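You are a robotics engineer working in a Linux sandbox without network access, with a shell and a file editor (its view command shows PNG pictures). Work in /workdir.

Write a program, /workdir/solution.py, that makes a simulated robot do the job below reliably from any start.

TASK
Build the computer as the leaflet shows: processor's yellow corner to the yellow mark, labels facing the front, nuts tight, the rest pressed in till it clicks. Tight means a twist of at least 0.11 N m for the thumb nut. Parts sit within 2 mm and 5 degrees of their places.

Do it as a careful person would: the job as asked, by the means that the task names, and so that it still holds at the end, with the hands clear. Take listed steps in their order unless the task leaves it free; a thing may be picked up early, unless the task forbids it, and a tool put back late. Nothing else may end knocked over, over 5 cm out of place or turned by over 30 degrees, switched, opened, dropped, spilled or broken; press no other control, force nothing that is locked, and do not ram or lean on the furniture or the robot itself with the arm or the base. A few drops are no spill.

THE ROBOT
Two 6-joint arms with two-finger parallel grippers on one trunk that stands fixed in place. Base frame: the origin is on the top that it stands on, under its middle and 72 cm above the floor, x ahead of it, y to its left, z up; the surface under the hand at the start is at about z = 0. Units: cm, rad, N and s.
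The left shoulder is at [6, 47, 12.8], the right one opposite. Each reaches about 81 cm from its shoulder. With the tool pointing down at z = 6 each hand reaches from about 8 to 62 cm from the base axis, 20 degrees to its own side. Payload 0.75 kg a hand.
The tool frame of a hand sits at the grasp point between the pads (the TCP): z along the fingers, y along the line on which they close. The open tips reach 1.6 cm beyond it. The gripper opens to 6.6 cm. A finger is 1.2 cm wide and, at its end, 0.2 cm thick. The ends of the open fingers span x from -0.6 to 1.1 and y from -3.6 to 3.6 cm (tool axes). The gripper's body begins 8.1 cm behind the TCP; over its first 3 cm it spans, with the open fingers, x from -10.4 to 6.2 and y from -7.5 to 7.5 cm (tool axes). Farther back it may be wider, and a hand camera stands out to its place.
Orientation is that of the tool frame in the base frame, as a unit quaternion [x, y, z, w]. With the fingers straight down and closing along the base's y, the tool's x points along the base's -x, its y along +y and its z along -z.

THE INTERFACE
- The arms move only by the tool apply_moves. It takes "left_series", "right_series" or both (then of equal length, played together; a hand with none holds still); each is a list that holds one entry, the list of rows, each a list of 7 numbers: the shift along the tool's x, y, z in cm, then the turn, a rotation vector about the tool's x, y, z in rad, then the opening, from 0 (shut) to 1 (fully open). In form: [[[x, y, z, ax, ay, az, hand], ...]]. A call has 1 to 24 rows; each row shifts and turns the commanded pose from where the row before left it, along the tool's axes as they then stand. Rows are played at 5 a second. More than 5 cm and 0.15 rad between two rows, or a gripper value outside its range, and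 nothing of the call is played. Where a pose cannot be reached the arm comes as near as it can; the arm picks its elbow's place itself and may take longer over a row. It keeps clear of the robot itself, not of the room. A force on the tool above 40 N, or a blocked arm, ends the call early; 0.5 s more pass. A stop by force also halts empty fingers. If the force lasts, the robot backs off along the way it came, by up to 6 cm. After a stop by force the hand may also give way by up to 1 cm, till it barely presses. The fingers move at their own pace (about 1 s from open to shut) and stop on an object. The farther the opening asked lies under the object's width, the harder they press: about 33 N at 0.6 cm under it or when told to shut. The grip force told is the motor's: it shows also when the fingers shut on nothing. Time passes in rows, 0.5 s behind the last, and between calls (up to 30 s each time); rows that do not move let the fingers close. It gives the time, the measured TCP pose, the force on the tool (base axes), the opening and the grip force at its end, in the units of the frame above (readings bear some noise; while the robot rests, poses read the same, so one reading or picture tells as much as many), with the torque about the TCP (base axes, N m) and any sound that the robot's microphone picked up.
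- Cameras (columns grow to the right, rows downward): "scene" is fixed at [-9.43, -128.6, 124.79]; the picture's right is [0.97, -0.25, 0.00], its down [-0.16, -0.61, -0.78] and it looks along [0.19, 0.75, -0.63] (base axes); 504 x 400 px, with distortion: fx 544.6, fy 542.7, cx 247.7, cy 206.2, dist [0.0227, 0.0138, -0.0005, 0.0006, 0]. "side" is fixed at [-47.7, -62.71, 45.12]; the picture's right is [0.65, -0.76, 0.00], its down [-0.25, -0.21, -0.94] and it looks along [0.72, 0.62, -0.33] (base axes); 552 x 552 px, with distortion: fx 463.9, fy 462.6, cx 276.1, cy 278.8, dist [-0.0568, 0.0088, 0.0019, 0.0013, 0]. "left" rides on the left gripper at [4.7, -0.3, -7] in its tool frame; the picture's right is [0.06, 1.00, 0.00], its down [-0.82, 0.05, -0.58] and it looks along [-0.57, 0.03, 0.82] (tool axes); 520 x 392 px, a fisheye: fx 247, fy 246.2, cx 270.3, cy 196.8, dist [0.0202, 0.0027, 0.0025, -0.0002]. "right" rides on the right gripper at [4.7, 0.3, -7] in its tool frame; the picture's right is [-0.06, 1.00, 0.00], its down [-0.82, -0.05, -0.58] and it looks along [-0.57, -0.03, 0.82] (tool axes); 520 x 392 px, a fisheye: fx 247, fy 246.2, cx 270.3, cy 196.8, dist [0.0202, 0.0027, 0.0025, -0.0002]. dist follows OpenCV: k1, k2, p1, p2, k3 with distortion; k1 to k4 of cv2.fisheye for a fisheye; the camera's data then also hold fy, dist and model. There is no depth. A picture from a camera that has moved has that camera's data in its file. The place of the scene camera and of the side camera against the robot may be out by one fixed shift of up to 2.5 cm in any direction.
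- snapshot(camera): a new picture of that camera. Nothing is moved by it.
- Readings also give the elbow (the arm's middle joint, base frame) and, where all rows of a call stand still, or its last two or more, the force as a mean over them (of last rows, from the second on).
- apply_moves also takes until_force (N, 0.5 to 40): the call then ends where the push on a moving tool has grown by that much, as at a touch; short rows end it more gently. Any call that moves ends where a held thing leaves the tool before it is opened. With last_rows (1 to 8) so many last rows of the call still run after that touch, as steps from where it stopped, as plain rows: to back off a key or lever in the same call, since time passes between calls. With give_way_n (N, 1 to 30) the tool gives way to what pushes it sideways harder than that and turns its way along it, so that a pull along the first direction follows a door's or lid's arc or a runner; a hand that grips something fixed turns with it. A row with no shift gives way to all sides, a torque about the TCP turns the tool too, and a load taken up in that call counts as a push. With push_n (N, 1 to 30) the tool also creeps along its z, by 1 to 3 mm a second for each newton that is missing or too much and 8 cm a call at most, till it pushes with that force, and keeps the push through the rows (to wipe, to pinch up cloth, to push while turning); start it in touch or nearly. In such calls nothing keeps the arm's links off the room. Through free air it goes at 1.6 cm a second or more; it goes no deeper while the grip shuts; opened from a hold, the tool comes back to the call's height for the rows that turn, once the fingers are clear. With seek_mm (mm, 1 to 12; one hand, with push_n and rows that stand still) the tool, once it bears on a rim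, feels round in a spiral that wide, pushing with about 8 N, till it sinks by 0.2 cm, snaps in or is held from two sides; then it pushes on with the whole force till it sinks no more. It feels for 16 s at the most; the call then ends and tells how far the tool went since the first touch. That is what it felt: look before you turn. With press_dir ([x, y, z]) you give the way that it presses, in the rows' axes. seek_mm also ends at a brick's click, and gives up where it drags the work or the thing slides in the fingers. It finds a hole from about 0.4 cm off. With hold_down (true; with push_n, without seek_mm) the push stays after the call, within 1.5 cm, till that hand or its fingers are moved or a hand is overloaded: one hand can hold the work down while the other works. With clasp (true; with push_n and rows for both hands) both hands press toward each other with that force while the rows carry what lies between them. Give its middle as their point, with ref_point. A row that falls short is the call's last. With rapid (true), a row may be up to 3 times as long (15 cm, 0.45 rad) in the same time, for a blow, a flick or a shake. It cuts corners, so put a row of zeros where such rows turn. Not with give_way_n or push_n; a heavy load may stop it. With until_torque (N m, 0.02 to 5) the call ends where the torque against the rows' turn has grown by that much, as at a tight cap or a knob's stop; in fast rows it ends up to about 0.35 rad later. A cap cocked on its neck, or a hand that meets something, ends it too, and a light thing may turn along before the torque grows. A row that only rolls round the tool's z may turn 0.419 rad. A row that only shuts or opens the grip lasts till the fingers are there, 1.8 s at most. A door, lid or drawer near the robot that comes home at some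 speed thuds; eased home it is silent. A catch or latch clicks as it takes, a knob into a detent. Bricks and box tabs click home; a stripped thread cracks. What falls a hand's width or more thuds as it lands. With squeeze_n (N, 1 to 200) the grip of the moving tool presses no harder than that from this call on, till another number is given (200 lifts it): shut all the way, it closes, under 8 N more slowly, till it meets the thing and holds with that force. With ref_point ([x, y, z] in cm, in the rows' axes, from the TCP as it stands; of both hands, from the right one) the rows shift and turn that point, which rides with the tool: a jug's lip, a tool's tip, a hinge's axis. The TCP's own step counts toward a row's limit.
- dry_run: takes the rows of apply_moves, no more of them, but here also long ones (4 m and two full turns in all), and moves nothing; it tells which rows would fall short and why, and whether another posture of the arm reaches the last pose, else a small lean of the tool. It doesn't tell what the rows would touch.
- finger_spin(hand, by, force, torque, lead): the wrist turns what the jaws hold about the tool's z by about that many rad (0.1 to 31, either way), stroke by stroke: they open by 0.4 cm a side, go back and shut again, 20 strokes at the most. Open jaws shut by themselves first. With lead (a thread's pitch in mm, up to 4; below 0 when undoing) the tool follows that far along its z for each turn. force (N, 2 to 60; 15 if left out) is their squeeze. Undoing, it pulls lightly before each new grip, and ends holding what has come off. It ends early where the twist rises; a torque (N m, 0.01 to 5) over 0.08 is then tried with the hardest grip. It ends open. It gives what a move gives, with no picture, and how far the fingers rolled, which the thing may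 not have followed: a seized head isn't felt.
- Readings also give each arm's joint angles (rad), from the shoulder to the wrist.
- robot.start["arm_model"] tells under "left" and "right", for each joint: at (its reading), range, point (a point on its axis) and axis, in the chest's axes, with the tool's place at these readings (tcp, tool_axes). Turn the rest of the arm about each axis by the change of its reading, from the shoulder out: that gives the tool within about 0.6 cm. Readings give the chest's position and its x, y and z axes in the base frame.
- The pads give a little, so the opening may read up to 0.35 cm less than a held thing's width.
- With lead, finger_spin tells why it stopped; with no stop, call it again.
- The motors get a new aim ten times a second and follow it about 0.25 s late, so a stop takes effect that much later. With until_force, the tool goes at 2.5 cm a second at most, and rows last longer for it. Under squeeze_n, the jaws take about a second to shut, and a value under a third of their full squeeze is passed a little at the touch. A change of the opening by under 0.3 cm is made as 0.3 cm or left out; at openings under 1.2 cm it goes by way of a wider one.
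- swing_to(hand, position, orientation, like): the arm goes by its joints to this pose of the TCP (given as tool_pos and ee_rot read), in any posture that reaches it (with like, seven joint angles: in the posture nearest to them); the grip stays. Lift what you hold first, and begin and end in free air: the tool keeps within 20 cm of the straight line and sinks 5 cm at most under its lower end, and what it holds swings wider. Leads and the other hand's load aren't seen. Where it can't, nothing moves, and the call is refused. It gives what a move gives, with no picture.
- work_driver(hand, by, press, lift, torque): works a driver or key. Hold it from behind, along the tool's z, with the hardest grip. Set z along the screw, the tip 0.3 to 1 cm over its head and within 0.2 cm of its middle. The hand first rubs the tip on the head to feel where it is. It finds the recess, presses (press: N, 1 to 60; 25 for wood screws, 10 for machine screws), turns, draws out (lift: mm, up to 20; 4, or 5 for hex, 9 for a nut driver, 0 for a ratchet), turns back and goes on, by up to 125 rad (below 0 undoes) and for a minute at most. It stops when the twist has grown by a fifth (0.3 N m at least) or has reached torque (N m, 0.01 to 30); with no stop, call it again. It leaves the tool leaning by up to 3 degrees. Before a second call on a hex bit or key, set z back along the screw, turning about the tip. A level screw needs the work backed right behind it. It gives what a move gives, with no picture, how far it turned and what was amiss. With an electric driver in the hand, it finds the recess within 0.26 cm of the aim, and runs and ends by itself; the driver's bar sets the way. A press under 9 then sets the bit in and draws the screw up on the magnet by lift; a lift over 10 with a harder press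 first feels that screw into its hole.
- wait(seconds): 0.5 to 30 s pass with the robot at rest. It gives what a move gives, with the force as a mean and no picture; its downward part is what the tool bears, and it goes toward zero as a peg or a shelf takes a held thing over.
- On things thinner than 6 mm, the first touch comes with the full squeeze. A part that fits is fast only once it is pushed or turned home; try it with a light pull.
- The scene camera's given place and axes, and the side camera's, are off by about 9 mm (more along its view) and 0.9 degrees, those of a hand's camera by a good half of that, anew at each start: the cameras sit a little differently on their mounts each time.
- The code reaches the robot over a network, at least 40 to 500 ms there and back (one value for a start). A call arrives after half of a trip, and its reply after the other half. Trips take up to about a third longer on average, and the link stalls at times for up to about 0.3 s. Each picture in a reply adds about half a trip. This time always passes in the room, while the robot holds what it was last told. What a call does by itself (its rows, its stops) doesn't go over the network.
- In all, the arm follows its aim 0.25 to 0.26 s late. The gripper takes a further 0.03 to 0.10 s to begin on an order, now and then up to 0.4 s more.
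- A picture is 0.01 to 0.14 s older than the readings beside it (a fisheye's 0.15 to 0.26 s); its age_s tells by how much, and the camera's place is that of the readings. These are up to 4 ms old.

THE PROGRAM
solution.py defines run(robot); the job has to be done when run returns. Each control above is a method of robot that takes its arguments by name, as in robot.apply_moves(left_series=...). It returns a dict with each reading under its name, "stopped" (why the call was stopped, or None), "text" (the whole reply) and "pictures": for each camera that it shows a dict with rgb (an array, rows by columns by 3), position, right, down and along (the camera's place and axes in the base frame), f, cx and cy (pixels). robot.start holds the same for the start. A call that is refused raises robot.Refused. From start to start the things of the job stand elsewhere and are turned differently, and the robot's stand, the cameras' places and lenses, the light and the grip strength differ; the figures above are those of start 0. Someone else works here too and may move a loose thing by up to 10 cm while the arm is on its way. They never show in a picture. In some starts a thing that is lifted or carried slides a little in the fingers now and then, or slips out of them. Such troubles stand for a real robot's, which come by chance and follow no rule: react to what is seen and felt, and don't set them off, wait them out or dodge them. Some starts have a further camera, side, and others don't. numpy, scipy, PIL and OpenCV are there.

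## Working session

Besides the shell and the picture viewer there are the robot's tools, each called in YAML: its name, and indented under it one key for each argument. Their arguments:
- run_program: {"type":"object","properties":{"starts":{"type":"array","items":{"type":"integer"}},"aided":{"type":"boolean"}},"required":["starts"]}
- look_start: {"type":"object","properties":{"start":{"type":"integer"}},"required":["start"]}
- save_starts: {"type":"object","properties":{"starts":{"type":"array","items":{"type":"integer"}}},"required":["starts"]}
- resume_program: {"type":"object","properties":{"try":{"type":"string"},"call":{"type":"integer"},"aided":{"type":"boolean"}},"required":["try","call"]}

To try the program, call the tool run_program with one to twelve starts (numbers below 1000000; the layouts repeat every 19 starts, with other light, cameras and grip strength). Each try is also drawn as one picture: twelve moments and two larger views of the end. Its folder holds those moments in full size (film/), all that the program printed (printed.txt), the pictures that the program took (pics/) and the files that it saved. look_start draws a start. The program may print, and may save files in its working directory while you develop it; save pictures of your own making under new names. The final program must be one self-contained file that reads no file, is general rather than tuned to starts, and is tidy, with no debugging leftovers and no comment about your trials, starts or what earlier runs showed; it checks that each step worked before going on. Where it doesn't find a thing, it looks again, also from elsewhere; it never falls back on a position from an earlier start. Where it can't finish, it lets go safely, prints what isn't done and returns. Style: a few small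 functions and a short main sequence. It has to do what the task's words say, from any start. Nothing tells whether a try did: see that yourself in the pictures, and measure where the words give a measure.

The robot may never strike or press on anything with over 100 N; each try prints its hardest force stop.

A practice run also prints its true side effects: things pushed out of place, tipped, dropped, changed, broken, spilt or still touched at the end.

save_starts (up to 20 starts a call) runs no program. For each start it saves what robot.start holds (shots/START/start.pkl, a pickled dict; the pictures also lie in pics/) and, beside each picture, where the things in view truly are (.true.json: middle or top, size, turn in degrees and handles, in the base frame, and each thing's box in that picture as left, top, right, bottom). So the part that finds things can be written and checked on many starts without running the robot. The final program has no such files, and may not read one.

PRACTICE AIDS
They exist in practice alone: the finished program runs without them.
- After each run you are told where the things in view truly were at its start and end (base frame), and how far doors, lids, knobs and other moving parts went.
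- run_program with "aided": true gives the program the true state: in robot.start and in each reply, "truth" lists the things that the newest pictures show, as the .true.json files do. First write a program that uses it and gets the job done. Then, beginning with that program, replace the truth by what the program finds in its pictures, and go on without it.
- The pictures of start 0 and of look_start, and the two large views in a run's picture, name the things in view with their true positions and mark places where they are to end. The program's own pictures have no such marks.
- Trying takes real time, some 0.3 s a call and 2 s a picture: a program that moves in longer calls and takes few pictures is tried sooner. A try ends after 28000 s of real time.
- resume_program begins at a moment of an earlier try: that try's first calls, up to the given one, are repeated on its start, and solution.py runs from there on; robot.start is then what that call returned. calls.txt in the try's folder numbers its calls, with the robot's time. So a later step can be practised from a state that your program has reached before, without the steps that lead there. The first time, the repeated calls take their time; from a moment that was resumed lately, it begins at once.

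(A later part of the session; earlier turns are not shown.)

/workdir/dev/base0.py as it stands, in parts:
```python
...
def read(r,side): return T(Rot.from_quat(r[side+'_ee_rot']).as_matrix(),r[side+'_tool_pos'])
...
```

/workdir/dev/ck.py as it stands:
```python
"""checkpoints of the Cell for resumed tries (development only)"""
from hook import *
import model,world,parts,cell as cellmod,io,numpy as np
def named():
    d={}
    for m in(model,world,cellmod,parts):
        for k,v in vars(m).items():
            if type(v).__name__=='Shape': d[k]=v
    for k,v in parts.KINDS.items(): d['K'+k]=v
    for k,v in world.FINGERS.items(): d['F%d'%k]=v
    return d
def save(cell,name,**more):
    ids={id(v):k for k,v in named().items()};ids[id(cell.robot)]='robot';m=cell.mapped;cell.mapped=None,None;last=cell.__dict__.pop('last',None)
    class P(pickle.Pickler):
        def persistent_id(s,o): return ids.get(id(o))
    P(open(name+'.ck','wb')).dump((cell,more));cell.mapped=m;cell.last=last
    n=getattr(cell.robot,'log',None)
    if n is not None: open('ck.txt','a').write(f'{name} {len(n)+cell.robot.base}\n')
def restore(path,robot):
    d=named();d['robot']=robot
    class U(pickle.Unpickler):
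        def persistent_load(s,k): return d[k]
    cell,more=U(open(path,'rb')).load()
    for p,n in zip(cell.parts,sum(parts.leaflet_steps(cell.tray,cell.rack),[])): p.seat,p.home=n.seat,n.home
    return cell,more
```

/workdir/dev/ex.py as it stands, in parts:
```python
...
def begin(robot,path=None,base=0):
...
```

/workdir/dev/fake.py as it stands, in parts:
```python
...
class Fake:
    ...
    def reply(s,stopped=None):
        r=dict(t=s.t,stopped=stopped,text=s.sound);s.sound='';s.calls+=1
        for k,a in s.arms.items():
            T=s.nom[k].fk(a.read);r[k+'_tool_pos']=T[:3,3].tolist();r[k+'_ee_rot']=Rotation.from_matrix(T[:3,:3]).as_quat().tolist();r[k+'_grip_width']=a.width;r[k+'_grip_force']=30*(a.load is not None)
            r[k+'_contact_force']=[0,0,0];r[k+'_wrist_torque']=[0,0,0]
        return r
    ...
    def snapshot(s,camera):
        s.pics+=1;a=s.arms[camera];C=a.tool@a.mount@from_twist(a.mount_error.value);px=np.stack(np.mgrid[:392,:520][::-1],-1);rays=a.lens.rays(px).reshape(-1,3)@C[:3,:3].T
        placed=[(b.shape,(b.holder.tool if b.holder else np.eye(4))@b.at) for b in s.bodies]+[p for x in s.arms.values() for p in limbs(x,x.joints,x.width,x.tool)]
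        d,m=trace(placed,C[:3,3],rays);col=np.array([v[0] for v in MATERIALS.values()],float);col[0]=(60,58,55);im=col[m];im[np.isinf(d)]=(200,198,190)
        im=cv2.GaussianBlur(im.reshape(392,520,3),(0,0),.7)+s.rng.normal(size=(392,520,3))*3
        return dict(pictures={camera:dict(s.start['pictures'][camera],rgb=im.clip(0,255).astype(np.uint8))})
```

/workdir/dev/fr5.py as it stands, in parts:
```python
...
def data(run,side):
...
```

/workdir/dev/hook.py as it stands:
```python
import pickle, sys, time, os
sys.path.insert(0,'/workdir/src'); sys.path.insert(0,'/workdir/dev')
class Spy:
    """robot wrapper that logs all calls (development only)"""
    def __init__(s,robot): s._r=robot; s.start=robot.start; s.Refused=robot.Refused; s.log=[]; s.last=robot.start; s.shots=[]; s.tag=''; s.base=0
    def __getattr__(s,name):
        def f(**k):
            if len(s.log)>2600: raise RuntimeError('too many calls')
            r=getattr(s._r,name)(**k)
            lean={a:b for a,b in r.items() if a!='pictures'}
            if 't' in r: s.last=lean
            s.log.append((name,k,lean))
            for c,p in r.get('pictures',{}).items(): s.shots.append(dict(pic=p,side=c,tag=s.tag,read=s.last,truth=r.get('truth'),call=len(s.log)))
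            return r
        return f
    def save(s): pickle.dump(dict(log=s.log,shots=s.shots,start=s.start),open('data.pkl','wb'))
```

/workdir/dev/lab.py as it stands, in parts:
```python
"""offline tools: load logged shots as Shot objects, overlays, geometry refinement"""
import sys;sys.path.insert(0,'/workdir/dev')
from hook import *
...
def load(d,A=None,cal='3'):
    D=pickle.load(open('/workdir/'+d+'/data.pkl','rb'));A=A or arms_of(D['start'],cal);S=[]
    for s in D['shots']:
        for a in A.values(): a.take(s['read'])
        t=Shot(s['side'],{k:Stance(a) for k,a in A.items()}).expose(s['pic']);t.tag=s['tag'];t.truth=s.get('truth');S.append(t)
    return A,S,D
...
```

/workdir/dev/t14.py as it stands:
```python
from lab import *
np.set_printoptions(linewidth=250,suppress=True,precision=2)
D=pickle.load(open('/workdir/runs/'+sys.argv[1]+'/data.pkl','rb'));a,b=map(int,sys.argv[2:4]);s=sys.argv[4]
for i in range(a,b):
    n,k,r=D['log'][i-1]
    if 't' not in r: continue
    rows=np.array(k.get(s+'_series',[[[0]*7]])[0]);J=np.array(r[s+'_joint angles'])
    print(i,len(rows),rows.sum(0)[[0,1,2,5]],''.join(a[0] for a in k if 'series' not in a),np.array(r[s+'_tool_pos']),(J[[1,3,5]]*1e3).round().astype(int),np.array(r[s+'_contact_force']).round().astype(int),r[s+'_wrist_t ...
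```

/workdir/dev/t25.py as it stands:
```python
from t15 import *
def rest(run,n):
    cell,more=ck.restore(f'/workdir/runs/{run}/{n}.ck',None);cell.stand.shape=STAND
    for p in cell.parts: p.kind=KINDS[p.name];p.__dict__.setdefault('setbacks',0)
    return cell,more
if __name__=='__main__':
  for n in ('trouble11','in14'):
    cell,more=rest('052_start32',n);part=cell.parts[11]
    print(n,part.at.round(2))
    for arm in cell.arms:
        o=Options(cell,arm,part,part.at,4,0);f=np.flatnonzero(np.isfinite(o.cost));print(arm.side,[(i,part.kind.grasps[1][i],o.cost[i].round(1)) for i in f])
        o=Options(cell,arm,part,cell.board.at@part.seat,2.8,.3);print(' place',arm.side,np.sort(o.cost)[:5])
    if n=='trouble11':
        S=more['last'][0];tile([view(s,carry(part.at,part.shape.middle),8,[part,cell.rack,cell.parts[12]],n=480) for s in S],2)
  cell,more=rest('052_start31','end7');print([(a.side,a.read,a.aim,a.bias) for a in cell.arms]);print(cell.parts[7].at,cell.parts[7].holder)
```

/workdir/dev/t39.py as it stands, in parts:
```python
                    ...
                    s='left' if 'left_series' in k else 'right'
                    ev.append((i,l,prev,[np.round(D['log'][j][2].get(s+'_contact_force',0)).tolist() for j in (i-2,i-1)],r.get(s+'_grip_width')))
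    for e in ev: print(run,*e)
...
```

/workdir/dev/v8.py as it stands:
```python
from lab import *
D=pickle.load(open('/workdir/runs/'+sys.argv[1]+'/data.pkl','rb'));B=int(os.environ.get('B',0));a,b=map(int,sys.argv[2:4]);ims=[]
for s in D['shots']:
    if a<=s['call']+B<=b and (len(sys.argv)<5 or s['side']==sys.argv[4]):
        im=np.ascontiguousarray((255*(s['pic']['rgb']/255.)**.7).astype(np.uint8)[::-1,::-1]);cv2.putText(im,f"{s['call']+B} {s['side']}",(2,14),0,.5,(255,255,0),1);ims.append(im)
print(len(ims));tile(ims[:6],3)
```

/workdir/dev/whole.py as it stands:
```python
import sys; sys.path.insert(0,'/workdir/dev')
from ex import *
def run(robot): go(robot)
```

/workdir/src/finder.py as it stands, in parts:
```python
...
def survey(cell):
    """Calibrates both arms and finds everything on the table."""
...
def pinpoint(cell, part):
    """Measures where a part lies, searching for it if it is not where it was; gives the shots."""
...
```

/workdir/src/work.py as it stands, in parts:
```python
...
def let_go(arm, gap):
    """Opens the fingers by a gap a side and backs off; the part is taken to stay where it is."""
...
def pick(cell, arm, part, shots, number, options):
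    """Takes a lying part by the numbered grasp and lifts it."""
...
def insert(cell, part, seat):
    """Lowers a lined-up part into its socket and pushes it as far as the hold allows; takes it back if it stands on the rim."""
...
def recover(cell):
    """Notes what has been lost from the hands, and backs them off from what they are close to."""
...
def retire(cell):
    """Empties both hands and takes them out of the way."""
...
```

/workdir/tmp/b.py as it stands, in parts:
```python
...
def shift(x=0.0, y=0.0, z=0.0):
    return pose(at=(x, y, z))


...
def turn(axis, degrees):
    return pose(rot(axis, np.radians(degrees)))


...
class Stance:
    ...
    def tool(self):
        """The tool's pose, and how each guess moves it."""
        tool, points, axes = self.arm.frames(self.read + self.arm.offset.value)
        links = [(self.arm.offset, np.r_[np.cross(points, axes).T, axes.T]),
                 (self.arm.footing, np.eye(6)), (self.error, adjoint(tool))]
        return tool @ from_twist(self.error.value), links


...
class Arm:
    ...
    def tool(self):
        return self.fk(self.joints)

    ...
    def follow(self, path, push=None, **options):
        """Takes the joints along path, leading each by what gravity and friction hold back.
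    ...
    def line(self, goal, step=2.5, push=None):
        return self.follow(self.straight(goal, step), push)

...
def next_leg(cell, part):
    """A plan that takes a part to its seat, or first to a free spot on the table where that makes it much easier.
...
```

```bash
cd /workdir; sed -n '/@in8/,/@in9/p' runs/055_start74/log.txt | cut -c1-220 | head -70; grep -n "@" runs/055_start74/log.txt | tr '\n' ' '
```

```text
@in8 1097
    merits [463, 451]
    refined ['124/143', '111/130']
memory stick l 0.0 tilt 0 
    refined ['133/147', '110/131', '73/109']
    straddle 2.1 [-0.    0.02 -0.13]    carrier rack 37 0.0
    slid? False 45 112 79 137 [ 0.19 -0.15  0.89 -0.18 -0.03  0.03]
    held 81 137 [-0.14 -0.09  1.26] [10.53  1.9  -0.11]
!! the memory stick has slid in the fingers ['', '']
@trouble9 1127
    ## off left [ 4.13 -0.33  0.8 ] [  8.75   0.62 -12.8    5.89   6.1   26.99]
    slid? False 76 364 180 324 [-0.13  0.19 -0.67  0.07  0.   -0.01]
    held 180 324 [-0.07  0.19  2.26] [15.19  2.01  3.15]
memory stick l 0.3 tilt 15 
    ## off left [-2.28 -1.33 -0.52] [-48.93  -0.8   18.01 -17.56 -22.56 -31.63]
    slid? False 54 278 172 276 [-0.05 -0.1  -0.07  0.06  0.01  0.05]
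    carrier board 498 0.55
    held 145 257 [-0.03  0.22  2.43] [13.5   1.23  0.19]
  lined 2 [ 0.01  0.01 -0.09] [ 0.3  0.4 -0.3]
@over9 1151
    entered [-0.09 -0.05  0.91]  0N [-0.09 -0.06  0.73]    0N [-0.09 -0.07  0.73]    4N [-0.1  -0.07  0.59]    4N [-0.08 -0.08  0.48]    4N [-0.07 -0.08  0.47]    8N [-0.07 -0.08  0.45]    12N [-0.06 -0.05  0.37]    16N 
@let9 1163
@in9 1163
14:@over0 139 16:@let0 147 19:@in0 162 33:@over1 232 35:@let1 246 38:@in1 261 48:@trouble2 302 56:@in2 338 64:@over3 374 66:@let3 383 69:@in3 392 83:@over4 461 85:@let4 469 90:@in4 566 102:@over5 640 104:@let5 647 109:@in5 730 118:@over6 779 120:@let6 786 125:@in6 873 137:@over7 943 139:@let7 951 144:@in7 1035 154:@over8 1086 156:@let8 1097 157:@in8 1097 166:@trouble9 1127 176:@over9 1151 178:@let9 1163 179:@in9 1163 194:@trouble10 1278 212:@trouble10b 1422 229:@trouble10c 1567 245:@trouble10d 1711 262:@trouble10e 1857 263:@end10 1857 279:@trouble11 1964 294:@trouble12 2076 323:@trouble11b 2342 337:@trouble12b 2483 347:@end11 2601 
```

```bash
cd /workdir; grep -h -o "straddle.*carrier [a-z]* [0-9]* [0-9.]*" runs/05*/log.txt runs/04[6-9]*/log.txt | sed 's/.*carrier//' | sort -k1,1 -k2,2n | awk '{printf "%s %s %s; ", $1,$2,$3}'; cd dev; python t14.py 055_start74 1108 1128 left | cut -c1-140; python v8.py 055_start74 1108 1127 left
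```

```text
rack 24 0.96; rack 28 0.82; rack 32 0.84; rack 33 0.73; rack 33 0.79; rack 33 0.97; rack 34 0.82; rack 34 0.88; rack 35 0.86; rack 35 0.89; rack 35 0.94; rack 36 0.83; rack 36 0.83; rack 36 0.86; rack 36 0.86; rack 36 0.94; rack 37 0.0; rack 37 0.84; rack 39 0.79; rack 39 0.87; rack 40 0.85; rack 42 0.93; rack 44 0.77; rack 50 0.96; rack 51 0.98; rack 52 0.98; rack 56 0.91; rack 62 0.98; rack 81 0.91; tray 50 0.74; tray 50 0.96; tray 56 0.88; tray 56 0.89; tray 56 0.93; tray 57 0.89; tray 57 0.93; tray 57 0.95; tray 58 0.93; tray 58 0.97; tray 59 0.88; tray 59 0.93; tray 60 0.82; tray 60 0.9; tray 60 0.93; tray 61 0.82; tray 61 0.84; tray 62 0.84; tray 62 0.87; tray 62 0.89; tray 62 0.94; tray 65 0.91; tray 66 0.82; tray 66 0.86; tray 66 0.92; tray 67 0.9; tray 68 0.79; tray 69 0.84; tray 69 0.86; tray 71 0.82; tray 71 0.9; tray 72 0.74; tray 72 0.89; tray 72 0.94; tray 73 0.81; tray 73 0.86; tray 74 0.91; tray 75 0.75; tray 75 0.89; tray 75 0.91; tray 76 0.91; tray 77 0.83; tray 77 0.84; tray 77 0.94; tray 77 0.94; tray 78 0.88; tray 78 0.95; tray 79 0.82; tray 80 0.86; tray 80 0.92; tray 81 0.88; tray 81 0.95; tray 82 0.93; tray 83 0.9; tray 85 0.91; tray 86 0.87; tray 86 0.93; tray 87 0.9; tray 90 0.93; tray 91 0.92; tray 92 0.9; tray 97 0.85; tray 106 0.82; 1108 24 [-0.3   1.12  1.22  1.92]  [27.87 31.22 11.34] [-201 2271 1173] [-7  3 -4] 0.22 2.16 
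1109 24 [ 0.73  4.72 -1.92  1.83]  [33.31 31.32 12.35] [   3 1930 1339] [-8  5 -2] 0.07 2.16 
1110 5 [-0.04  0.34  5.44 -0.01]  [33.26 31.3   7.27] [  75 2026 1169] [1 0 5] -0.07 2.16 
1111 3 [ 0.15 -0.03 -0.3  -0.01]  [33.26 31.28  7.23] [  77 2026 1169] [-3  1 -1] 0.02 6.58 
1112 1 [0 0 0 0] s [33.26 31.29  7.23] [  77 2026 1169] [-2  1 -1] 0.06 6.58 
1114 3 [ 0.03 -0.01 -0.06 -0.  ]  [33.28 31.32  7.23] [  77 2026 1169] [ 3 -3  1] 0.03 2.23 
1115 3 [-0.25  0.39  2.15  0.01]  [33.2  31.11  5.38] [ 101 2065 1091] [ 1 -2  4] -0.04 2.23 
1116 2 [ 0.22  0.63 -1.05  0.01]  [33.35 30.97  5.43] [  99 2065 1082] [ 0  0 -6] 0.04 2.23 
1117 2 [-0.27 -0.49  2.2  -0.  ]  [33.24 31.03  4.2 ] [ 119 2089 1037] [1 0 4] 0.03 2.23 
1118 2 [ 0.23  0.41 -0.78 -0.  ]  [33.4  30.97  4.41] [ 119 2079 1045] [-5  3 -3] -0.03 2.23 
1119 2 [-0.24 -0.34  0.32 -0.  ]  [33.29 31.01  4.26] [ 119 2086 1038] [ 8 -4  0] 0.05 2.23 
1120 3 [0.18 0.07 0.03 0.  ]  [33.29 31.    4.23] [ 119 2087 1037] [ 2 -1  0] 0.03 0.5 
1121 24 [-0.    0.01 -1.53  0.  ]  [33.25 31.15  5.7 ] [  91 2066 1091] [-9  6 -6] 0.01 0.53 
1122 5 [-0.02 -0.43 -0.51 -0.  ]  [33.23 31.08  5.92] [  87 2061 1100] [10 -6 -7] 0.01 0.56 
1123 4 [ 0.04  0.23 -2.63  0.01]  [33.21 31.12  8.11] [  44 2033 1164] [  1   0 -16] -0.01 0.67 
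1124 1 [0 0 0 0] s [33.23 31.1   8.15] [  42 2032 1166] [  0  -2 -14] -0.07 0.67 
1126 1 [0 0 0 0] s [33.25 31.06  8.21] [  42 2032 1166] [  2  -1 -13] 0.0 0.67 
3
```

View /workdir/tmp/m.png

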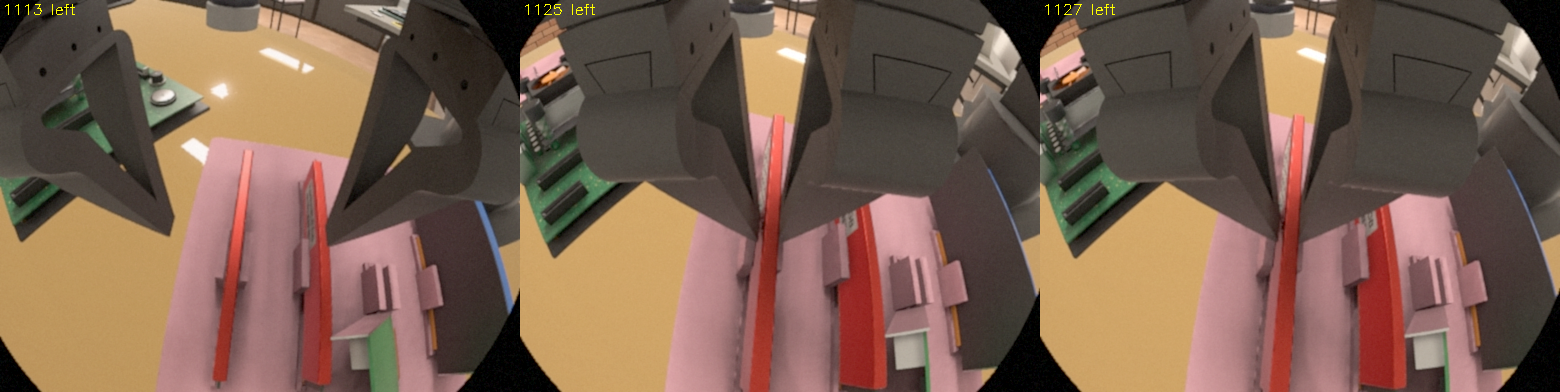

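```bash
cd /workdir; cat dev/sub.py; python - <<'E'
import json
d=json.load(open('/workdir/shots/17/pics/000_scene.true.json'))
print(type(d)); print(json.dumps(d)[:1500])
E
cat > solution.py <<'E'
import sys; sys.path.insert(0,'/workdir/dev')
from ex import *
import work
class Done(Exception): pass
def run(robot):
    r,cell,more=begin(robot)
    survey(cell)
    part=cell.parts[9]
    shots=pinpoint(cell,part)
    grid=[(b,a,l) for b in (-2,0,2,4) for a in (0,2) for l in (-0.15,0,0.15)]
    RANDOM.shuffle(grid);res={}
    for b,a,l in grid:
        def trial(arm):
            start=arm.tool
            tips=arm.tool@shift(*TIP);inward=np.sign((cell.rack.at[:3,3]-tips[:3,3])@tips[:3,1])
            poses=[shift(*(0.16*row*Z+inward*l*tips[:3,1]))@tips@turn(0,inward*(b+(a,0,-a,0)[row%4]))@shift(*-TIP) for row in range(9)]
            assert a or b==0 or np.sign(b)*(poses[1][:3,2]-tips[:3,2])@tips[:3,1]*inward<0
            arm.follow(arm.ik(np.repeat(poses,2,0)))
            tr=r.snapshot(camera='scene')['truth'];g=lambda n:[t for t in tr if n in t['name']]
            rack=min([t for t in tr if 'tray' in t['name'] or 'rack' in t['name'] or 'holder' in t['name'] or 'mat' in t['name']],key=lambda t:np.linalg.norm(np.array(t.get('middle',t.get('top')))[:2]-cell.rack.at[:2,3]),default=None)
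            res[b,a,l]=(rack and rack.get('middle',rack.get('top'))[2],round((arm.tool-start)[2,3],2),arm.width,round(arm.reply[arm.side+'_contact_force'][2]))
            if rack is None: print([t['name'] for t in tr])
            arm.line(start,0.4,0*Z);let_go(arm,0.8);raise Done
        work.ease_out=trial
        try:
            plan,final=next_leg(cell,part);part.tried=[]
            pick(cell,plan.chain[0][0],part,[],plan.chain[0][1],plan.pick)
        except Done: part.tried=[]
        except Trouble as t:
            print(t);recover(cell);pinpoint(cell,part)
    for b in (-2,0,2,4):
        for a in (0,2): print(b,a,*[' '.join(map(str,res.get((b,a,l),'-')))+' |' for l in (-0.15,0,0.15)])
    retire(cell);r.save()
E
```

```text
def sub(f,a,b,n=1):
    s=open('/workdir/src/'+f).read(); assert a in s,(f,a); open('/workdir/src/'+f,'w').write(s.replace(a,b,n))
def cut(f,a,b,new):
    s=open('/workdir/src/'+f).read(); i=s.index(a); j=s.index(b,i) if b else len(s); open('/workdir/src/'+f,'w').write(s[:i]+new+s[j:])
<class 'dict'>
{"time_s": 0.0, "things": [{"name": "processor", "centre": [29.8, -18.5, 1.5], "size": [3.8, 3.8, 0.4], "yaw": -13.0, "tilt": 0, "foot_top_z": [1.3, 1.7], "box": [278, 150, 293, 161]}, {"name": "heat sink", "centre": [43.3, -21.8, 2.3], "size": [10.8, 7.6, 3.4], "yaw": -90.0, "tilt": 0, "foot_top_z": [0.6, 4.0], "box": [247, 119, 277, 147]}, {"name": "thumb nut", "centre": [34.8, -15.2, 1.5], "size": [1.8, 1.8, 4.0], "yaw": 28.0, "tilt": 90, "foot_top_z": [0.6, 2.4], "box": [263, 152, 274, 158]}, {"name": "thumb nut", "centre": [35.7, -20.3, 2.6], "size": [1.8, 1.8, 4.0], "yaw": -93.0, "tilt": 0, "foot_top_z": [0.6, 4.6], "box": [273, 137, 278, 147]}, {"name": "thumb nut", "centre": [35.5, -23.8, 2.6], "size": [1.8, 1.8, 4.0], "yaw": -93.0,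 "tilt": 0, "foot_top_z": [0.6, 4.6], "box": [279, 132, 284, 142]}, {"name": "thumb nut", "centre": [34.4, -30.0, 1.5], "size": [1.8, 1.8, 4.0], "yaw": 102.0, "tilt": 90, "foot_top_z": [0.6, 2.4], "box": [289, 125, 297, 135]}, {"name": "cooling fan", "centre": [38.3, -44.2, 0.8], "size": [5.0, 5.0, 1.5], "yaw": 85.0, "tilt": 0, "foot_top_z": [0.0, 1.5], "box": [295, 98, 314, 113]}, {"name": "memory stick", "centre": [31.0, 34.6, 2.3], "size": [13.3, 0.6, 3.4], "yaw": 34.0, "tilt": 2, "foot_top_z": [0.6, 4.0], "box": [154, 263, 198, 270]}, {"name": "memory stick", "centre": [33.5, 31.0, 2.3], "size": [13.3, 0.6, 3.4], "yaw": 34.0, "tilt": 0, "foot_top_z": [0.6, 4.0], "box": [157, 248, 186, 255]}, {"name": "graphics card", "centre": [25.3, 43
```

```bash
cd /workdir; python - <<'E'
import json
d=json.load(open('/workdir/shots/17/pics/000_scene.true.json'))
print([t['name'] for t in d['things']])
s=open('solution.py').read()
a=s.index("            tr=r.snapshot");b=s.index("            arm.line(start")
s=s[:a]+"""            tr=r.snapshot(camera=arm.side)['truth'];tr=tr['things'] if isinstance(tr,dict) else tr
            zs=sorted(t['centre'][2] for t in tr if t['name']=='memory stick')
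            res[b,a,l]=(round(zs[0]-2.3,1),round((arm.tool-start)[2,3],2),arm.width,round(arm.reply[arm.side+'_contact_force'][2]))
"""+s[b:]
open('solution.py','w').write(s)
E
```

```text
['processor', 'heat sink', 'thumb nut', 'thumb nut', 'thumb nut', 'thumb nut', 'cooling fan', 'memory stick', 'memory stick', 'graphics card', 'network card', 'disk drive', 'disk drive', 'coin cell', 'beeper', 'mainboard frame']
```

run_program:
  starts: [74,55,75]
  aided: true

```text
start 74: the program ran to its end; ended at 718 s after 334 calls; force stops 0; side effects: none; picture: runs/056_start74/film.png
truly, at the start (base frame, cm): processor middle [29.8, -18.5, 1.5], turned -13.0 degrees; heat sink middle [43.3, -21.8, 2.3], turned -90.0 degrees; thumb nut middle [34.8, -15.2, 1.5], turned 28.0 degrees; thumb nut middle [35.7, -20.3, 2.6], turned -93.0 degrees; thumb nut middle [35.5, -23.8, 2.6], turned -93.0 degrees; thumb nut middle [34.4, -30.0, 1.5], turned 102.0 degrees; cooling fan middle [38.3, -44.2, 0.8], turned 85.0 degrees; memory stick middle [31.0, 34.6, 2.3], turned 34.0 degrees; memory stick middle [33.5, 31.0, 2.3], turned 34.0 degrees; graphics card middle [25.3, 43.0, 4.1], turned -56.0 degrees; network card middle [34.5, 41.4, 2.3], turned 125.0 degrees; disk drive middle [39.0, -31.6, 5.6], turned -93.0 degrees; disk drive middle [43.6, -31.8, 5.6], turned -93.0 degrees; coin cell middle [29.4, -23.3, 1.5], turned -93.0 degrees; beeper middle [19.1, -23.3, 0.6], turned -117.0 degrees; mainboard frame middle [33.8, 4.0, 2.5], turned -90.0 degrees
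truly, at the end (base frame, cm): processor middle [29.8, -18.5, 1.5], turned -13.0 degrees; heat sink middle [43.3, -21.8, 2.3], turned -90.0 degrees; thumb nut middle [34.8, -15.2, 1.5], turned 28.0 degrees; thumb nut middle [35.7, -20.3, 2.6], turned -93.0 degrees; thumb nut middle [35.5, -23.8, 2.6], turned -93.0 degrees; thumb nut middle [34.4, -30.0, 1.5], turned 102.0 degrees; cooling fan middle [38.3, -44.2, 0.8], turned 85.0 degrees; memory stick middle [31.0, 34.6, 2.3], turned 35.0 degrees; memory stick middle [32.7, 32.7, 1.8], turned 33.0 degrees; graphics card middle [25.2, 43.0, 4.1], turned -55.0 degrees; network card middle [34.4, 41.6, 2.2], turned 127.0 degrees; disk drive middle [39.0, -31.6, 5.6], turned -93.0 degrees; disk drive middle [43.6, -31.8, 5.6], turned -93.0 degrees; coin cell middle [29.4, -23.3, 1.5], turned -93.0 degrees; beeper middle [19.1, -23.3, 0.6], turned -117.0 degrees; card holder middle [29.4, 36.9, 1.3], turned -55.0 degrees
the memory stick is not where it was
the memory stick is not where it was
no way to hold the memory stick
no way to hold the memory stick
no way to hold the memory stick
no way to hold the memory stick
no way to hold the memory stick
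no way to hold the memory stick
no way to hold the memory stick
no way to hold the memory stick
no way to hold the memory stick
no way to hold the memory stick
no way to hold the memory stick
no way to hold the memory stick
no way to hold the memory stick
no way to hold the memory stick
-2 0 0.6 0.87 0.53 -14 | - | 0.0 1.28 0.48 -8 |
-2 2 - | 0.0 1.27 0.48 -2 | - |
0 0 0.0 1.33 0.48 -7 | - | - |
0 2 - | 0.0 1.23 0.48 -1 | - |
2 0 - | 0.0 1.35 0.48 -8 | 0.0 1.23 0.48 -7 |
2 2 - | 0.0 1.24 0.48 0 | - |
4 0 - | - | - |
4 2 - | - | - |

start 55: the program ran to its end; ended at 800 s after 493 calls; force stops 0; side effects: none; picture: runs/056_start55/film.png
truly, at the start (base frame, cm): processor middle [29.8, -18.5, 1.5], turned -13.0 degrees; heat sink middle [43.3, -21.8, 2.3], turned -90.0 degrees; thumb nut middle [34.8, -15.2, 1.5], turned 28.0 degrees; thumb nut middle [35.7, -20.3, 2.6], turned -93.0 degrees; thumb nut middle [35.5, -23.8, 2.6], turned -93.0 degrees; thumb nut middle [34.4, -30.0, 1.5], turned 102.0 degrees; cooling fan middle [38.3, -44.2, 0.8], turned 85.0 degrees; memory stick middle [31.0, 34.6, 2.3], turned 34.0 degrees; memory stick middle [33.5, 31.0, 2.3], turned 34.0 degrees; graphics card middle [25.3, 43.0, 4.1], turned -56.0 degrees; network card middle [34.5, 41.4, 2.3], turned 125.0 degrees; disk drive middle [39.0, -31.6, 5.6], turned -93.0 degrees; disk drive middle [43.6, -31.8, 5.6], turned -93.0 degrees; coin cell middle [29.4, -23.3, 1.5], turned -93.0 degrees; beeper middle [19.1, -23.3, 0.6], turned -117.0 degrees; mainboard frame middle [33.8, 4.0, 2.5], turned -90.0 degrees
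truly, at the end (base frame, cm): processor middle [29.8, -18.5, 1.5], turned -13.0 degrees; heat sink middle [43.3, -21.8, 2.3], turned -90.0 degrees; thumb nut middle [34.8, -15.2, 1.5], turned 28.0 degrees; thumb nut middle [35.7, -20.3, 2.6], turned -93.0 degrees; thumb nut middle [35.5, -23.8, 2.6], turned -93.0 degrees; thumb nut middle [34.4, -30.0, 1.5], turned 102.0 degrees; cooling fan middle [38.3, -44.2, 0.8], turned 85.0 degrees; memory stick middle [31.1, 34.8, 2.3], turned 35.0 degrees; memory stick middle [34.0, 31.3, 2.5], turned 35.0 degrees; graphics card middle [25.3, 43.1, 4.1], turned -55.0 degrees; network card middle [34.3, 41.9, 2.2], turned 130.0 degrees; disk drive middle [39.0, -31.6, 5.6], turned -93.0 degrees; disk drive middle [43.6, -31.8, 5.6], turned -93.0 degrees; coin cell middle [29.4, -23.3, 1.5], turned -93.0 degrees; beeper middle [19.1, -23.3, 0.6], turned -117.0 degrees; card holder middle [29.5, 37.1, 1.3], turned -55.0 degrees
the memory stick was missed
the memory stick was missed
-2 0 0.0 1.29 0.48 -7 | 0.0 1.34 0.48 -7 | 0.0 1.29 0.48 -8 |
-2 2 0.0 1.22 0.48 -2 | 0.0 1.3 0.48 -2 | - |
0 0 0.0 1.18 0.48 -9 | 0.0 1.21 0.48 -8 | 0.0 1.2 0.48 -8 |
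0 2 0.0 1.32 0.48 -2 | 0.0 1.15 0.48 -1 | 0.0 1.32 0.48 -1 |
2 0 0.0 1.15 0.48 -8 | 0.0 1.03 0.5 -8 | 0.0 1.3 0.48 -8 |
2 2 0.0 1.3 0.48 -2 | 0.0 1.22 0.48 -1 | 0.0 1.21 0.48 -2 |
4 0 0.0 1.11 0.48 -8 | 0.0 1.21 0.48 -9 | 0.0 1.23 0.5 -8 |
4 2 0.0 1.29 0.48 -1 | - | 0.0 1.29 0.48 -2 |

start 75: the program ran to its end; ended at 768 s after 494 calls; force stops 0; side effects: none; picture: runs/056_start75/film.png
truly, at the start (base frame, cm): processor middle [30.3, -18.3, 1.5], turned -12.0 degrees; heat sink middle [43.9, -21.4, 2.3], turned -89.0 degrees; thumb nut middle [36.3, -16.6, 2.6], turned -92.0 degrees; thumb nut middle [36.2, -20.1, 2.6], turned -92.0 degrees; thumb nut middle [36.1, -23.6, 2.6], turned -92.0 degrees; thumb nut middle [38.2, -41.1, 0.9], turned 64.0 degrees; cooling fan middle [50.2, -42.7, 0.8], turned -86.0 degrees; memory stick middle [29.8, 32.0, 2.3], turned -14.0 degrees; memory stick middle [28.7, 27.6, 2.3], turned -14.0 degrees; graphics card middle [32.2, 41.8, 4.1], turned -104.0 degrees; network card middle [18.3, 30.3, 0.9], turned -135.0 degrees; disk drive middle [39.8, -31.2, 5.6], turned -92.0 degrees; disk drive middle [44.4, -31.4, 5.6], turned -92.0 degrees; coin cell middle [30.0, -23.1, 1.5], turned -92.0 degrees; beeper middle [17.1, -7.5, 0.6], turned -48.0 degrees; mainboard frame middle [33.8, 4.0, 2.5], turned -90.0 degrees
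truly, at the end (base frame, cm): processor middle [30.3, -18.3, 1.5], turned -12.0 degrees; heat sink middle [43.9, -21.4, 2.3], turned -89.0 degrees; thumb nut middle [36.3, -16.6, 2.6], turned -92.0 degrees; thumb nut middle [36.2, -20.1, 2.6], turned -92.0 degrees; thumb nut middle [36.1, -23.6, 2.6], turned -92.0 degrees; thumb nut middle [38.2, -41.1, 0.9], turned 64.0 degrees; cooling fan middle [50.2, -42.7, 0.8], turned -86.0 degrees; memory stick middle [29.8, 31.3, 2.3], turned -13.0 degrees; memory stick middle [28.8, 26.9, 2.5], turned -12.0 degrees; graphics card middle [32.0, 41.1, 4.1], turned -103.0 degrees; network card middle [17.9, 28.9, 0.9], turned -137.0 degrees; disk drive middle [39.8, -31.2, 5.6], turned -92.0 degrees; disk drive middle [44.4, -31.4, 5.6], turned -92.0 degrees; coin cell middle [30.0, -23.1, 1.5], turned -92.0 degrees; beeper middle [17.1, -7.5, 0.6], turned -48.0 degrees; card holder middle [30.4, 34.0, 1.3], turned -103.0 degrees
the memory stick was missed
the memory stick was missed
-2 0 0.6 1.0 0.49 -12 | 0.0 1.37 0.49 -8 | 0.6 0.94 0.49 -14 |
-2 2 - | 0.0 1.3 0.49 -1 | 0.0 1.28 0.49 -1 |
0 0 0.0 1.22 0.49 -7 | 0.0 1.4 0.49 -7 | 0.0 1.35 0.49 -7 |
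0 2 0.0 1.06 0.49 -1 | - | 0.0 1.14 0.49 -2 |
2 0 0.0 1.19 0.49 -8 | 0.0 1.33 0.49 -6 | 0.0 1.42 0.49 -7 |
2 2 0.0 1.27 0.49 -1 | 0.0 1.11 0.49 -2 | 0.0 1.18 0.49 -2 |
4 0 0.0 1.15 0.49 -7 | 0.0 1.19 0.49 -8 | 0.0 1.34 0.49 -8 |
4 2 0.0 0.32 0.0 0 | 0.0 1.2 0.49 -1 | 0.0 1.2 0.49 -1 |
```

```bash
cd /workdir; cp dev/whole.py solution.py; sed -n '/@in1/,$p' runs/055_start63/log.txt | cut -c1-220 | head -50; echo; sed -n '/@in1/,/@in2/p' runs/055_start74/log.txt | cut -c1-220
```

```text
@in1 207
    merits [-1, -1, -1]
    carrier board 1789 0.87
    carrier tray 244 0.69
    carrier rack 127 0.87
    merits [-9, 42, 56]
    refined ['45/46', '41/44']
    dot [1.13 0.3 ] [-0. -0.  1.]
beeper l 0.4 tilt 0 
    refined ['45/46', '41/44', '38/39']
    straddle 0.53 [ 0.03 -0.04 -0.04]    held 20 21 [-0.01 -0.    0.43] [-0.87 -0.03  0.  ]
    carrier board 659 0.81
  lined 2 [-0.02  0.01  0.  ] [-0.2 -0.1 -0.2]
@over0 279
    entered [-0.02 -0.07  0.27]  0N [0.08 0.04 0.17]    0N [0.06 0.05 0.11]    4N [0.06 0.06 0.03]    8N [0.06 0.05 0.02]    12N [0.06 0.06 0.01]  
@let0 288
    carrier board 349 0.69
  0N [-0.02 -0.16  0.11]    4N [-0.01 -0.15  0.1 ]    8N [-0.01 -0.13  0.09]    12N [-0.01 -0.15  0.02] CLICK 
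@in0 303
    merits [425, 424]
    refined ['157/182', '156/159']
processor r 0.1 tilt 0 
    refined ['172/183', '155/159', '194/229']
    straddle 0.94 [ 0.07  0.   -0.05]    held 171 199 [ 0.   -0.07  0.14] [-0.59 -0.09  0.16]
    ## ['stopped in row 4 (right hand): the held thing left the tool; the commanded pose is now the measured one'] [ 23.87 -23.07  12.24] [ 0.95 -0.13  2.09 -0.02  1.18  1.14]
    ## off right [ -7.02 -22.4    6.31] [0. 0. 0. 0. 0. 0.]
!! the right arm was stopped: stopped in row 4 (right hand): the held thing left the tool; the commanded pose is now the measured one ['', 'stopped in row 4 (right hand): the held thing left the tool; the comma']
@trouble2 326
    refined []
    merits [-8, -56]
    carrier board 508 0.88
    carrier tray 222 0.88
    carrier rack 11 0.64
    refined ['100/101', '82/85']
!! no way to hold the processor ['', '']
@trouble2b 349
    refined ['59/89', '89/90']
!! no way to hold the processor ['', '']
@trouble2c 355
    refined ['96/97', '84/85']
!! no way to hold the processor ['', '']
@trouble2d 362
    refined ['94/96', '93/94']
!! no way to hold the processor ['', '']
@trouble2e 368
@end2 368

@in1 261
    merits [143, 164]
    refined ['136/174', '141/166']
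processor r 0.6 tilt 10 
    refined ['137/174', '138/166', '198/210']
    straddle 0.86 [ 0.04 -0.02 -0.04]    held 162 186 [ 0.   -0.07  0.24] [-1.51 -0.02 -0.12]
    carrier board 873 0.6
    ## ['stopped in row 2 (right hand): the held thing left the tool; the commanded pose is now the measured one'] [36.12  3.74  4.8 ] [1.01 0.85 0.84 0.1  1.3  2.55]
    blocked [-0.57 -0.11] [ 0.19  0.02 -0.  ] stopped in row 2 (right hand): the held thing left the tool; the commanded pose is now the measured one
!! the right hand was held up ['', '']
@trouble2 302
    refined []
    merits [-1, -16]
    carrier board 2049 0.77
    carrier tray 132 0.89
    carrier rack 22 0.64
    refined ['139/178', '81/104']
  seen [0.05 0.02 0.55]
@in2 338
```

```bash
cd /workdir; grep -l "" runs/04[4-9]*/log.txt runs/05*/log.txt | wc -l; for f in runs/04[0-9]*/log.txt runs/05*/log.txt; do awk -v f=$f '/ tilt /{p=$1" "$2} /    held/{h=$0; sub(/.*held/,"",h)} /## \[.stopped.*left the tool/{x=$0; sub(/.*\047\]/,"",x); print substr(f,6,12),p,"|",h,"|",substr(x,1,24)}' $f; done; echo; grep -h -A3 "^processor" runs/05*/log.txt runs/04[6-9]*/log.txt | grep -o "straddle.*" | cut -c1-110 | sed 's/  */ /g'
```

```text
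28
050_start24/ network card |  175 187 [ 0.04 -0.02  0.06] [-0.82 -0.09 -0.34] |  [49.07 42.64  6.4 ] [ 0
050_start25/ network card |  161 190 [ 0.   -0.01  0.1 ] [ 0.03 -0.02  0.1 ] |  [45.76 25.92  6.88] [-0
052_start29/ thumb nut |  29 57 [ 0.   -0.2   2.78] [-0.36  0.01 -0.01] |  [32.8   9.32  8.48] [-0
052_start29/ thumb nut |  29 57 [ 0.   -0.2   2.78] [-0.36  0.01 -0.01] |  [32.1  10.15  8.19] [-0
052_start29/ thumb nut |  29 57 [ 0.   -0.2   2.78] [-0.36  0.01 -0.01] |  [32.19 10.11  8.34] [-0
052_start29/ thumb nut |  29 57 [ 0.   -0.2   2.78] [-0.36  0.01 -0.01] |  [33.19 10.12  8.25] [-0
052_start29/ thumb nut |  29 57 [ 0.   -0.2   2.78] [-0.36  0.01 -0.01] |  [32.24  9.93  8.5 ] [-0
052_start29/ thumb nut |  5 8 [ 0.   -0.02  2.53] [-0.11  0.02 -0.01] |  [15.71 -0.91 10.7 ] [-1
053_start34/ thumb nut |  29 37 [-0.   -0.1   2.76] [-0.46 -0.02  0.01] |  [33.41  4.73  8.1 ] [-1
053_start37/ thumb nut |  21 47 [-0.01  0.09  2.62] [0.31 0.08 0.02] |  [38.55 -0.76  8.11] [ 0
053_start37/ thumb nut |  21 47 [-0.01  0.09  2.62] [0.31 0.08 0.02] |  [37.5   0.2   8.23] [ 0
053_start37/ thumb nut |  21 47 [-0.01  0.09  2.62] [0.31 0.08 0.02] |  [37.72  1.42  8.31] [ 0
053_start49/ thumb nut |  56 57 [0.   0.14 2.68] [-0.52 -0.01  0.  ] |  [39.02 -0.85  8.04] [ 0
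053_start49/ thumb nut |  56 57 [0.   0.14 2.68] [-0.52 -0.01  0.  ] |  [38.5   1.74  8.05] [ 0
053_start49/ thumb nut |  22 43 [ 0.   -0.    2.73] [-0.61 -0.03  0.01] |  [32.06  1.75  8.41] [ 1
053_start49/ thumb nut |  42 43 [ 0.   -0.11  2.78] [ 0.66  0.13 -0.01] |  [38.58  9.93  8.45] [-0
055_start63/ processor r |  171 199 [ 0.   -0.07  0.14] [-0.59 -0.09  0.16] |  [ 23.87 -23.07  12.24] 
055_start74/ processor r |  162 186 [ 0.   -0.07  0.24] [-1.51 -0.02 -0.12] |  [36.12  3.74  4.8 ] [1.
056_start75/  |  |  [29.29 27.05  6.05] [-0

straddle 0.86 [ 0.04 -0.06 -0.01] held 175 187 [ 0.04 -0.02 0.06] [-0.82 -0.09 -0.34]
straddle 0.98 [ 0.02 -0. -0.05] held 161 190 [ 0. -0.01 0.1 ] [ 0.03 -0.02 0.1 ]
straddle 0.83 [0.06 0.06 0.02] width 2.4
straddle 0.89 [ 0. -0.07 -0.01] held 108 149 [-0. -0.02 0.23] [-0.88 -0.13 -0.01]
straddle 0.87 [ 0.07 0. -0.03] held 159 185 [ 0. -0.05 0.22] [-0.48 -0.17 -0.11]
straddle 0.85 [0.01 0.1 0.01] held 164 187 [ 0. -0. 0.28] [-1. -0.02 -0.19]
straddle 0.85 [0.05 0. 0.02] held 155 185 [ 0. -0.04 0.25] [-1.12 0.06 0. ]
straddle 0.89 [ 0.08 0.02 -0.03] held 171 176 [ 0.01 -0.08 0.22] [-0.89 0.14 -0.07]
straddle 0.96 [-0.03 -0.02 -0.1 ] held 137 170 [-0. 0.02 0.11] [-0.44 -0.08 -0. ]
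straddle 0.89 [ 0.06 -0.02 -0. ] held 172 176 [ 0. -0.04 0.25] [-1.07 -0.03 -0.31]
straddle 0.84 [-0.01 0.04 0.02] held 163 186 [0.01 0.05 0.24] [-1.11 -0.01 0.15]
straddle 0.85 [ 0.03 -0. 0.01] held 176 188 [ 0. -0. 0.26] [-0.41 -0.01 0.01]
straddle 0.86 [-0.05 0.06 -0.02] held 173 187 [0.01 0.09 0.29] [-0.69 -0. 0.11]
straddle 0.86 [0.05 0.06 0.01] held 160 191 [ 0. -0.08 0.24] [-0.74 -0.09 -0.11]
straddle 0.86 [-0. 0.06 0.04] held 171 185 [0. 0.06 0.25] [-0.8 -0.04 -0.01]
straddle 0.83 [-0.02 -0.01 -0.01] held 173 177 [0. 0.06 0.24] [-0.42 -0.11 -0.39]
straddle 0.94 [ 0.07 0. -0.05] held 171 199 [ 0. -0.07 0.14] [-0.59 -0.09 0.16]
straddle 0.88 [ 0. -0.02 0.02] held 169 187 [0. 0.02 0.23] [-0.59 -0.1 -0.13]
straddle 0.85 [0.01 0.09 0.02] held 172 183 [0.01 0.09 0.28] [-0.87 0.1 -0.12]
straddle 0.86 [ 0.04 -0.02 -0.04] held 162 186 [ 0. -0.07 0.24] [-1.51 -0.02 -0.12]
```

```bash
cd /workdir/dev; python v8.py 055_start63 349 368; python - <<'E'
from t25 import *
cell,_=rest('055_start63','trouble2c')
p=cell.parts[2];print(p.at.round(2));print(inv(cell.tray.at)@p.at)
E
```

```text
7
[[ -0.95   0.     0.32  20.53]
 [ -0.01   1.    -0.02 -25.21]
 [ -0.32  -0.02  -0.95   1.54]
 [  0.     0.     0.     1.  ]]
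[[-0.95 -0.    0.32 -9.41]
 [-0.01  1.   -0.02  5.8 ]
 [-0.32 -0.02 -0.95  1.54]
 [ 0.    0.    0.    1.  ]]
```

View /workdir/tmp/m.png

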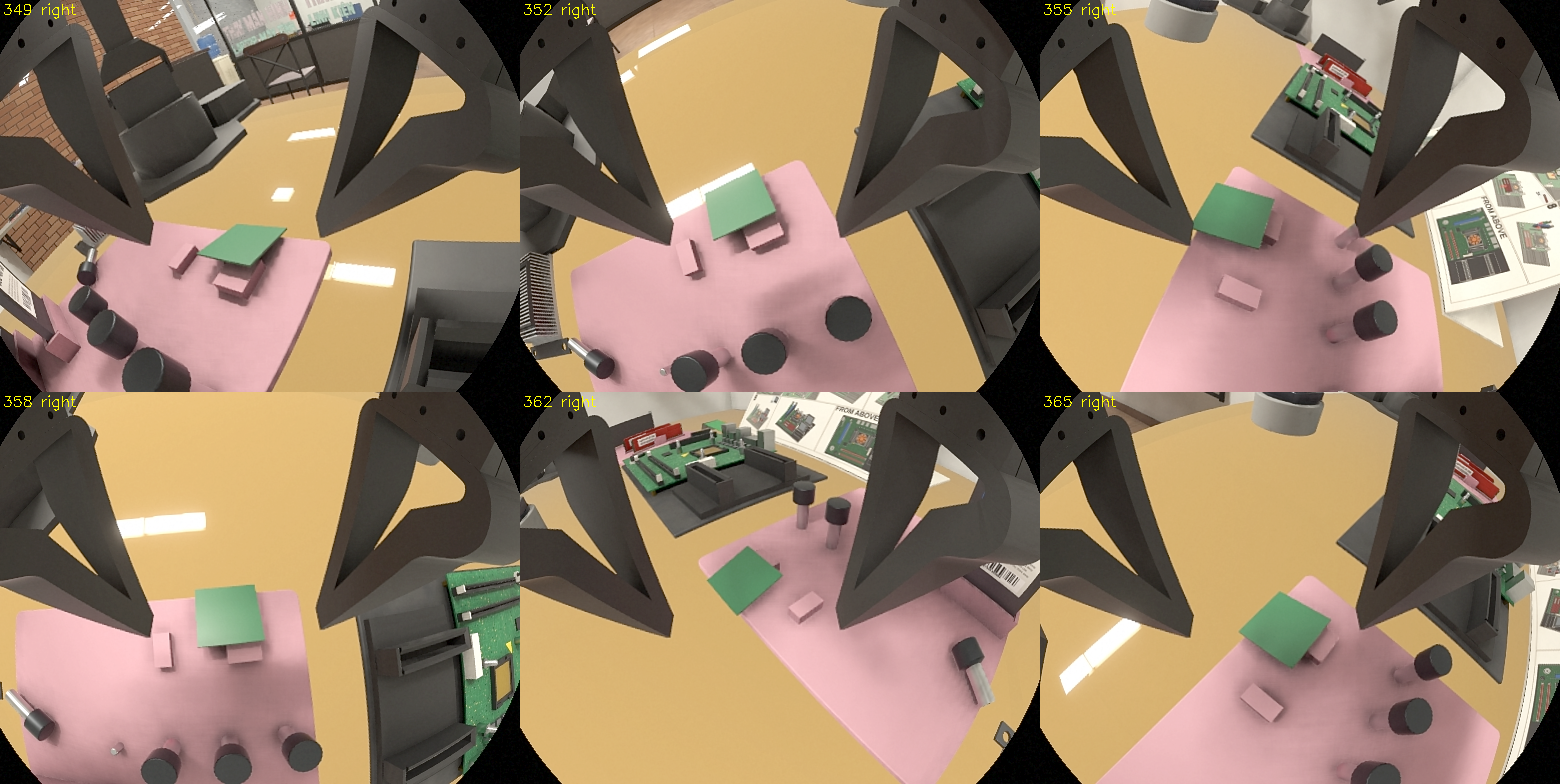

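```bash
cd /workdir/dev; python t14.py 055_start63 314 327 right | cut -c1-150; python t14.py 055_start74 274 302 right | cut -c1-150; python - <<'E'
import pickle
D=pickle.load(open(f'/workdir/runs/055_start63/data.pkl','rb'))
for i in range(322,327):
    n,k,r=D['log'][i-1];print(i,r.get('t'),r.get('right_grip_force'),[l for l in r['text'].splitlines() if l.startswith('heard') or 'stopped' in l])
E
```

```text
314 3 [-0.03  0.21  0.05 -0.  ]  [ 22.79 -24.48   5.95] [ -82 2265  955] [-1 -1  2] -0.04 6.59 
315 1 [0 0 0 0] s [ 22.79 -24.47   5.94] [ -82 2265  955] [-1 -1  1] -0.02 6.59 
317 3 [-0.01  0.04  0.01 -0.  ]  [ 22.79 -24.38   5.93] [ -82 2265  951] [-2  0 -1] 0.01 3.31 
318 3 [ 0.31 -0.24  2.12  0.  ]  [ 22.7  -24.33   4.17] [ -37 2286  892] [0 1 5] -0.03 3.31 
319 2 [-0.15 -0.22 -0.38  0.01]  [ 22.71 -24.6    4.14] [ -42 2295  890] [ 5  8 -4] -0.09 3.31 
320 2 [ 0.16  0.07  1.65 -0.  ]  [ 22.74 -24.63   3.01] [ -16 2311  845] [ 1 -1  7] -0.07 3.28 
321 2 [-0.24  0.52 -0.29 -0.  ]  [ 22.76 -24.5    3.01] [ -12 2309  845] [-3 -6  4] 0.03 3.31 
322 3 [ 0.02 -0.18 -0.08  0.  ]  [ 22.79 -24.42   3.01] [ -12 2307  841] [-1 -3  0] -0.02 2.81 
323 6 [-0.29  0.3  -4.49  0.  ]  [ 22.87 -24.45   6.85] [ -98 2248  990] [-1  1 -9] 0.03 2.81 
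324 1 [0 0 0 0] s [ 22.89 -24.43   6.88] [ -98 2246  990] [ 1  1 -7] 0.02 2.81 
326 18 [ 8.75 20.21  1.43  1.39]  [ 23.8  -23.03  12.12] [-134 2091 1178] [1 1 0] -0.03 0.0  4 (right hand): the held thing left the tool;
274 1 [0 0 0 0] s [ 31.01 -19.02   5.93] [ 241 1848 1136] [2 1 0] -0.03 6.6 
276 3 [-0.02  0.   -0.08  0.  ]  [ 31.05 -19.06   5.94] [ 241 1848 1136] [-3 -1 -2] -0.09 3.3 
277 3 [ 0.4   0.04  2.33 -0.01]  [ 30.58 -18.63   4.38] [ 264 1874 1084] [2 1 5] 0.12 3.3 
278 2 [ 0.02  0.06  1.37 -0.  ]  [ 30.44 -18.56   3.09] [ 286 1892 1044] [ 3  1 10] 0.08 3.31 
279 2 [ 0.07  0.05  0.06 -0.01]  [ 30.45 -18.53   3.07] [ 286 1894 1042] [ 2  0 11] 0.11 3.31 
280 2 [0.09 0.03 0.04 0.  ]  [ 30.45 -18.51   3.07] [ 286 1892 1042] [ 1 -1 10] 0.0 3.31 
281 2 [ 0.08  0.02  0.04 -0.  ]  [ 30.4  -18.49   3.05] [ 286 1892 1040] [ 1 -2 11] -0.04 3.31 
282 3 [-0.16  0.22 -0.52  0.  ]  [ 30.37 -18.44   3.09] [ 286 1892 1040] [ 0 -2  7] 0.0 2.78 
283 6 [ 0.59  0.49 -4.76 -0.  ]  [ 30.14 -18.24   6.82] [ 223 1841 1155] [ 0  1 -8] -0.09 2.78 
284 1 [0 0 0 0] s [ 30.16 -18.22   6.87] [ 223 1840 1157] [ 0  0 -8] -0.05 2.78 
286 20 [11.05 16.95  3.58  1.33]  [34.61  4.63  5.67] [ 848  813 1344] [ -8 -13   0] 0.03 2.77 
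287 1 [0 0 0 0]  [34.64  4.67  5.66] [ 850  812 1344] [ -5 -10   1] 0.05 2.77 
288 1 [0 0 0 0]  [34.65  4.68  5.65] [ 850  812 1344] [ -5 -10   0] 0.06 2.77 
289 1 [0 0 0 0] s [34.64  4.69  5.66] [ 850  812 1344] [-5 -7  0] 0.03 2.77 
292 3 [-1.09  0.62  1.5   0.  ]  [35.19  4.27  4.67] [ 855  836 1318] [0 2 6] 0.04 2.77 
293 2 [ 0.02  0.33 -0.3   0.01]  [35.19  4.26  4.66] [ 859  829 1325] [-11 -18   0] -0.02 2.77 
294 2 [-0.16  0.24 -0.04 -0.  ]  [35.51  4.03  4.49] [ 862  829 1325] [-12 -18  -1] -0.11 2.77 
295 2 [ 0.5   0.05 -1.69  0.01]  [35.95  3.91  5.01] [ 862  810 1340] [-4 -6 -4] 0.0 2.77 
296 2 [ 0.14 -0.55  0.33 -0.01]  [35.55  4.15  4.73] [ 862  820 1328] [12 20  1] 0.04 2.77 
297 1 [0 0 0 0] s [35.54  4.15  4.74] [ 860  822 1328] [11 17  0] 0.02 2.77 
300 2 [-0.17  0.3  -0.15 -0.  ]  [35.54  4.14  4.42] [ 855  845 1304] [15 24  0] 0.05 2.77 
301 2 [ 0.18 -0.06 -0.4   0.01]  [35.7   4.17  4.88] [ 846  846 1302] [ 8 13  2] 0.02 0.0  2 (right hand): the held thing left the tool;
322 676.5 30.7 []
323 678.4 30.6 []
324 679.5 31.3 []
325 None None []
326 681.9 24.6 ['stopped in row 4 (right hand): the held thing left the tool; the commanded pose is now the measured one']
```

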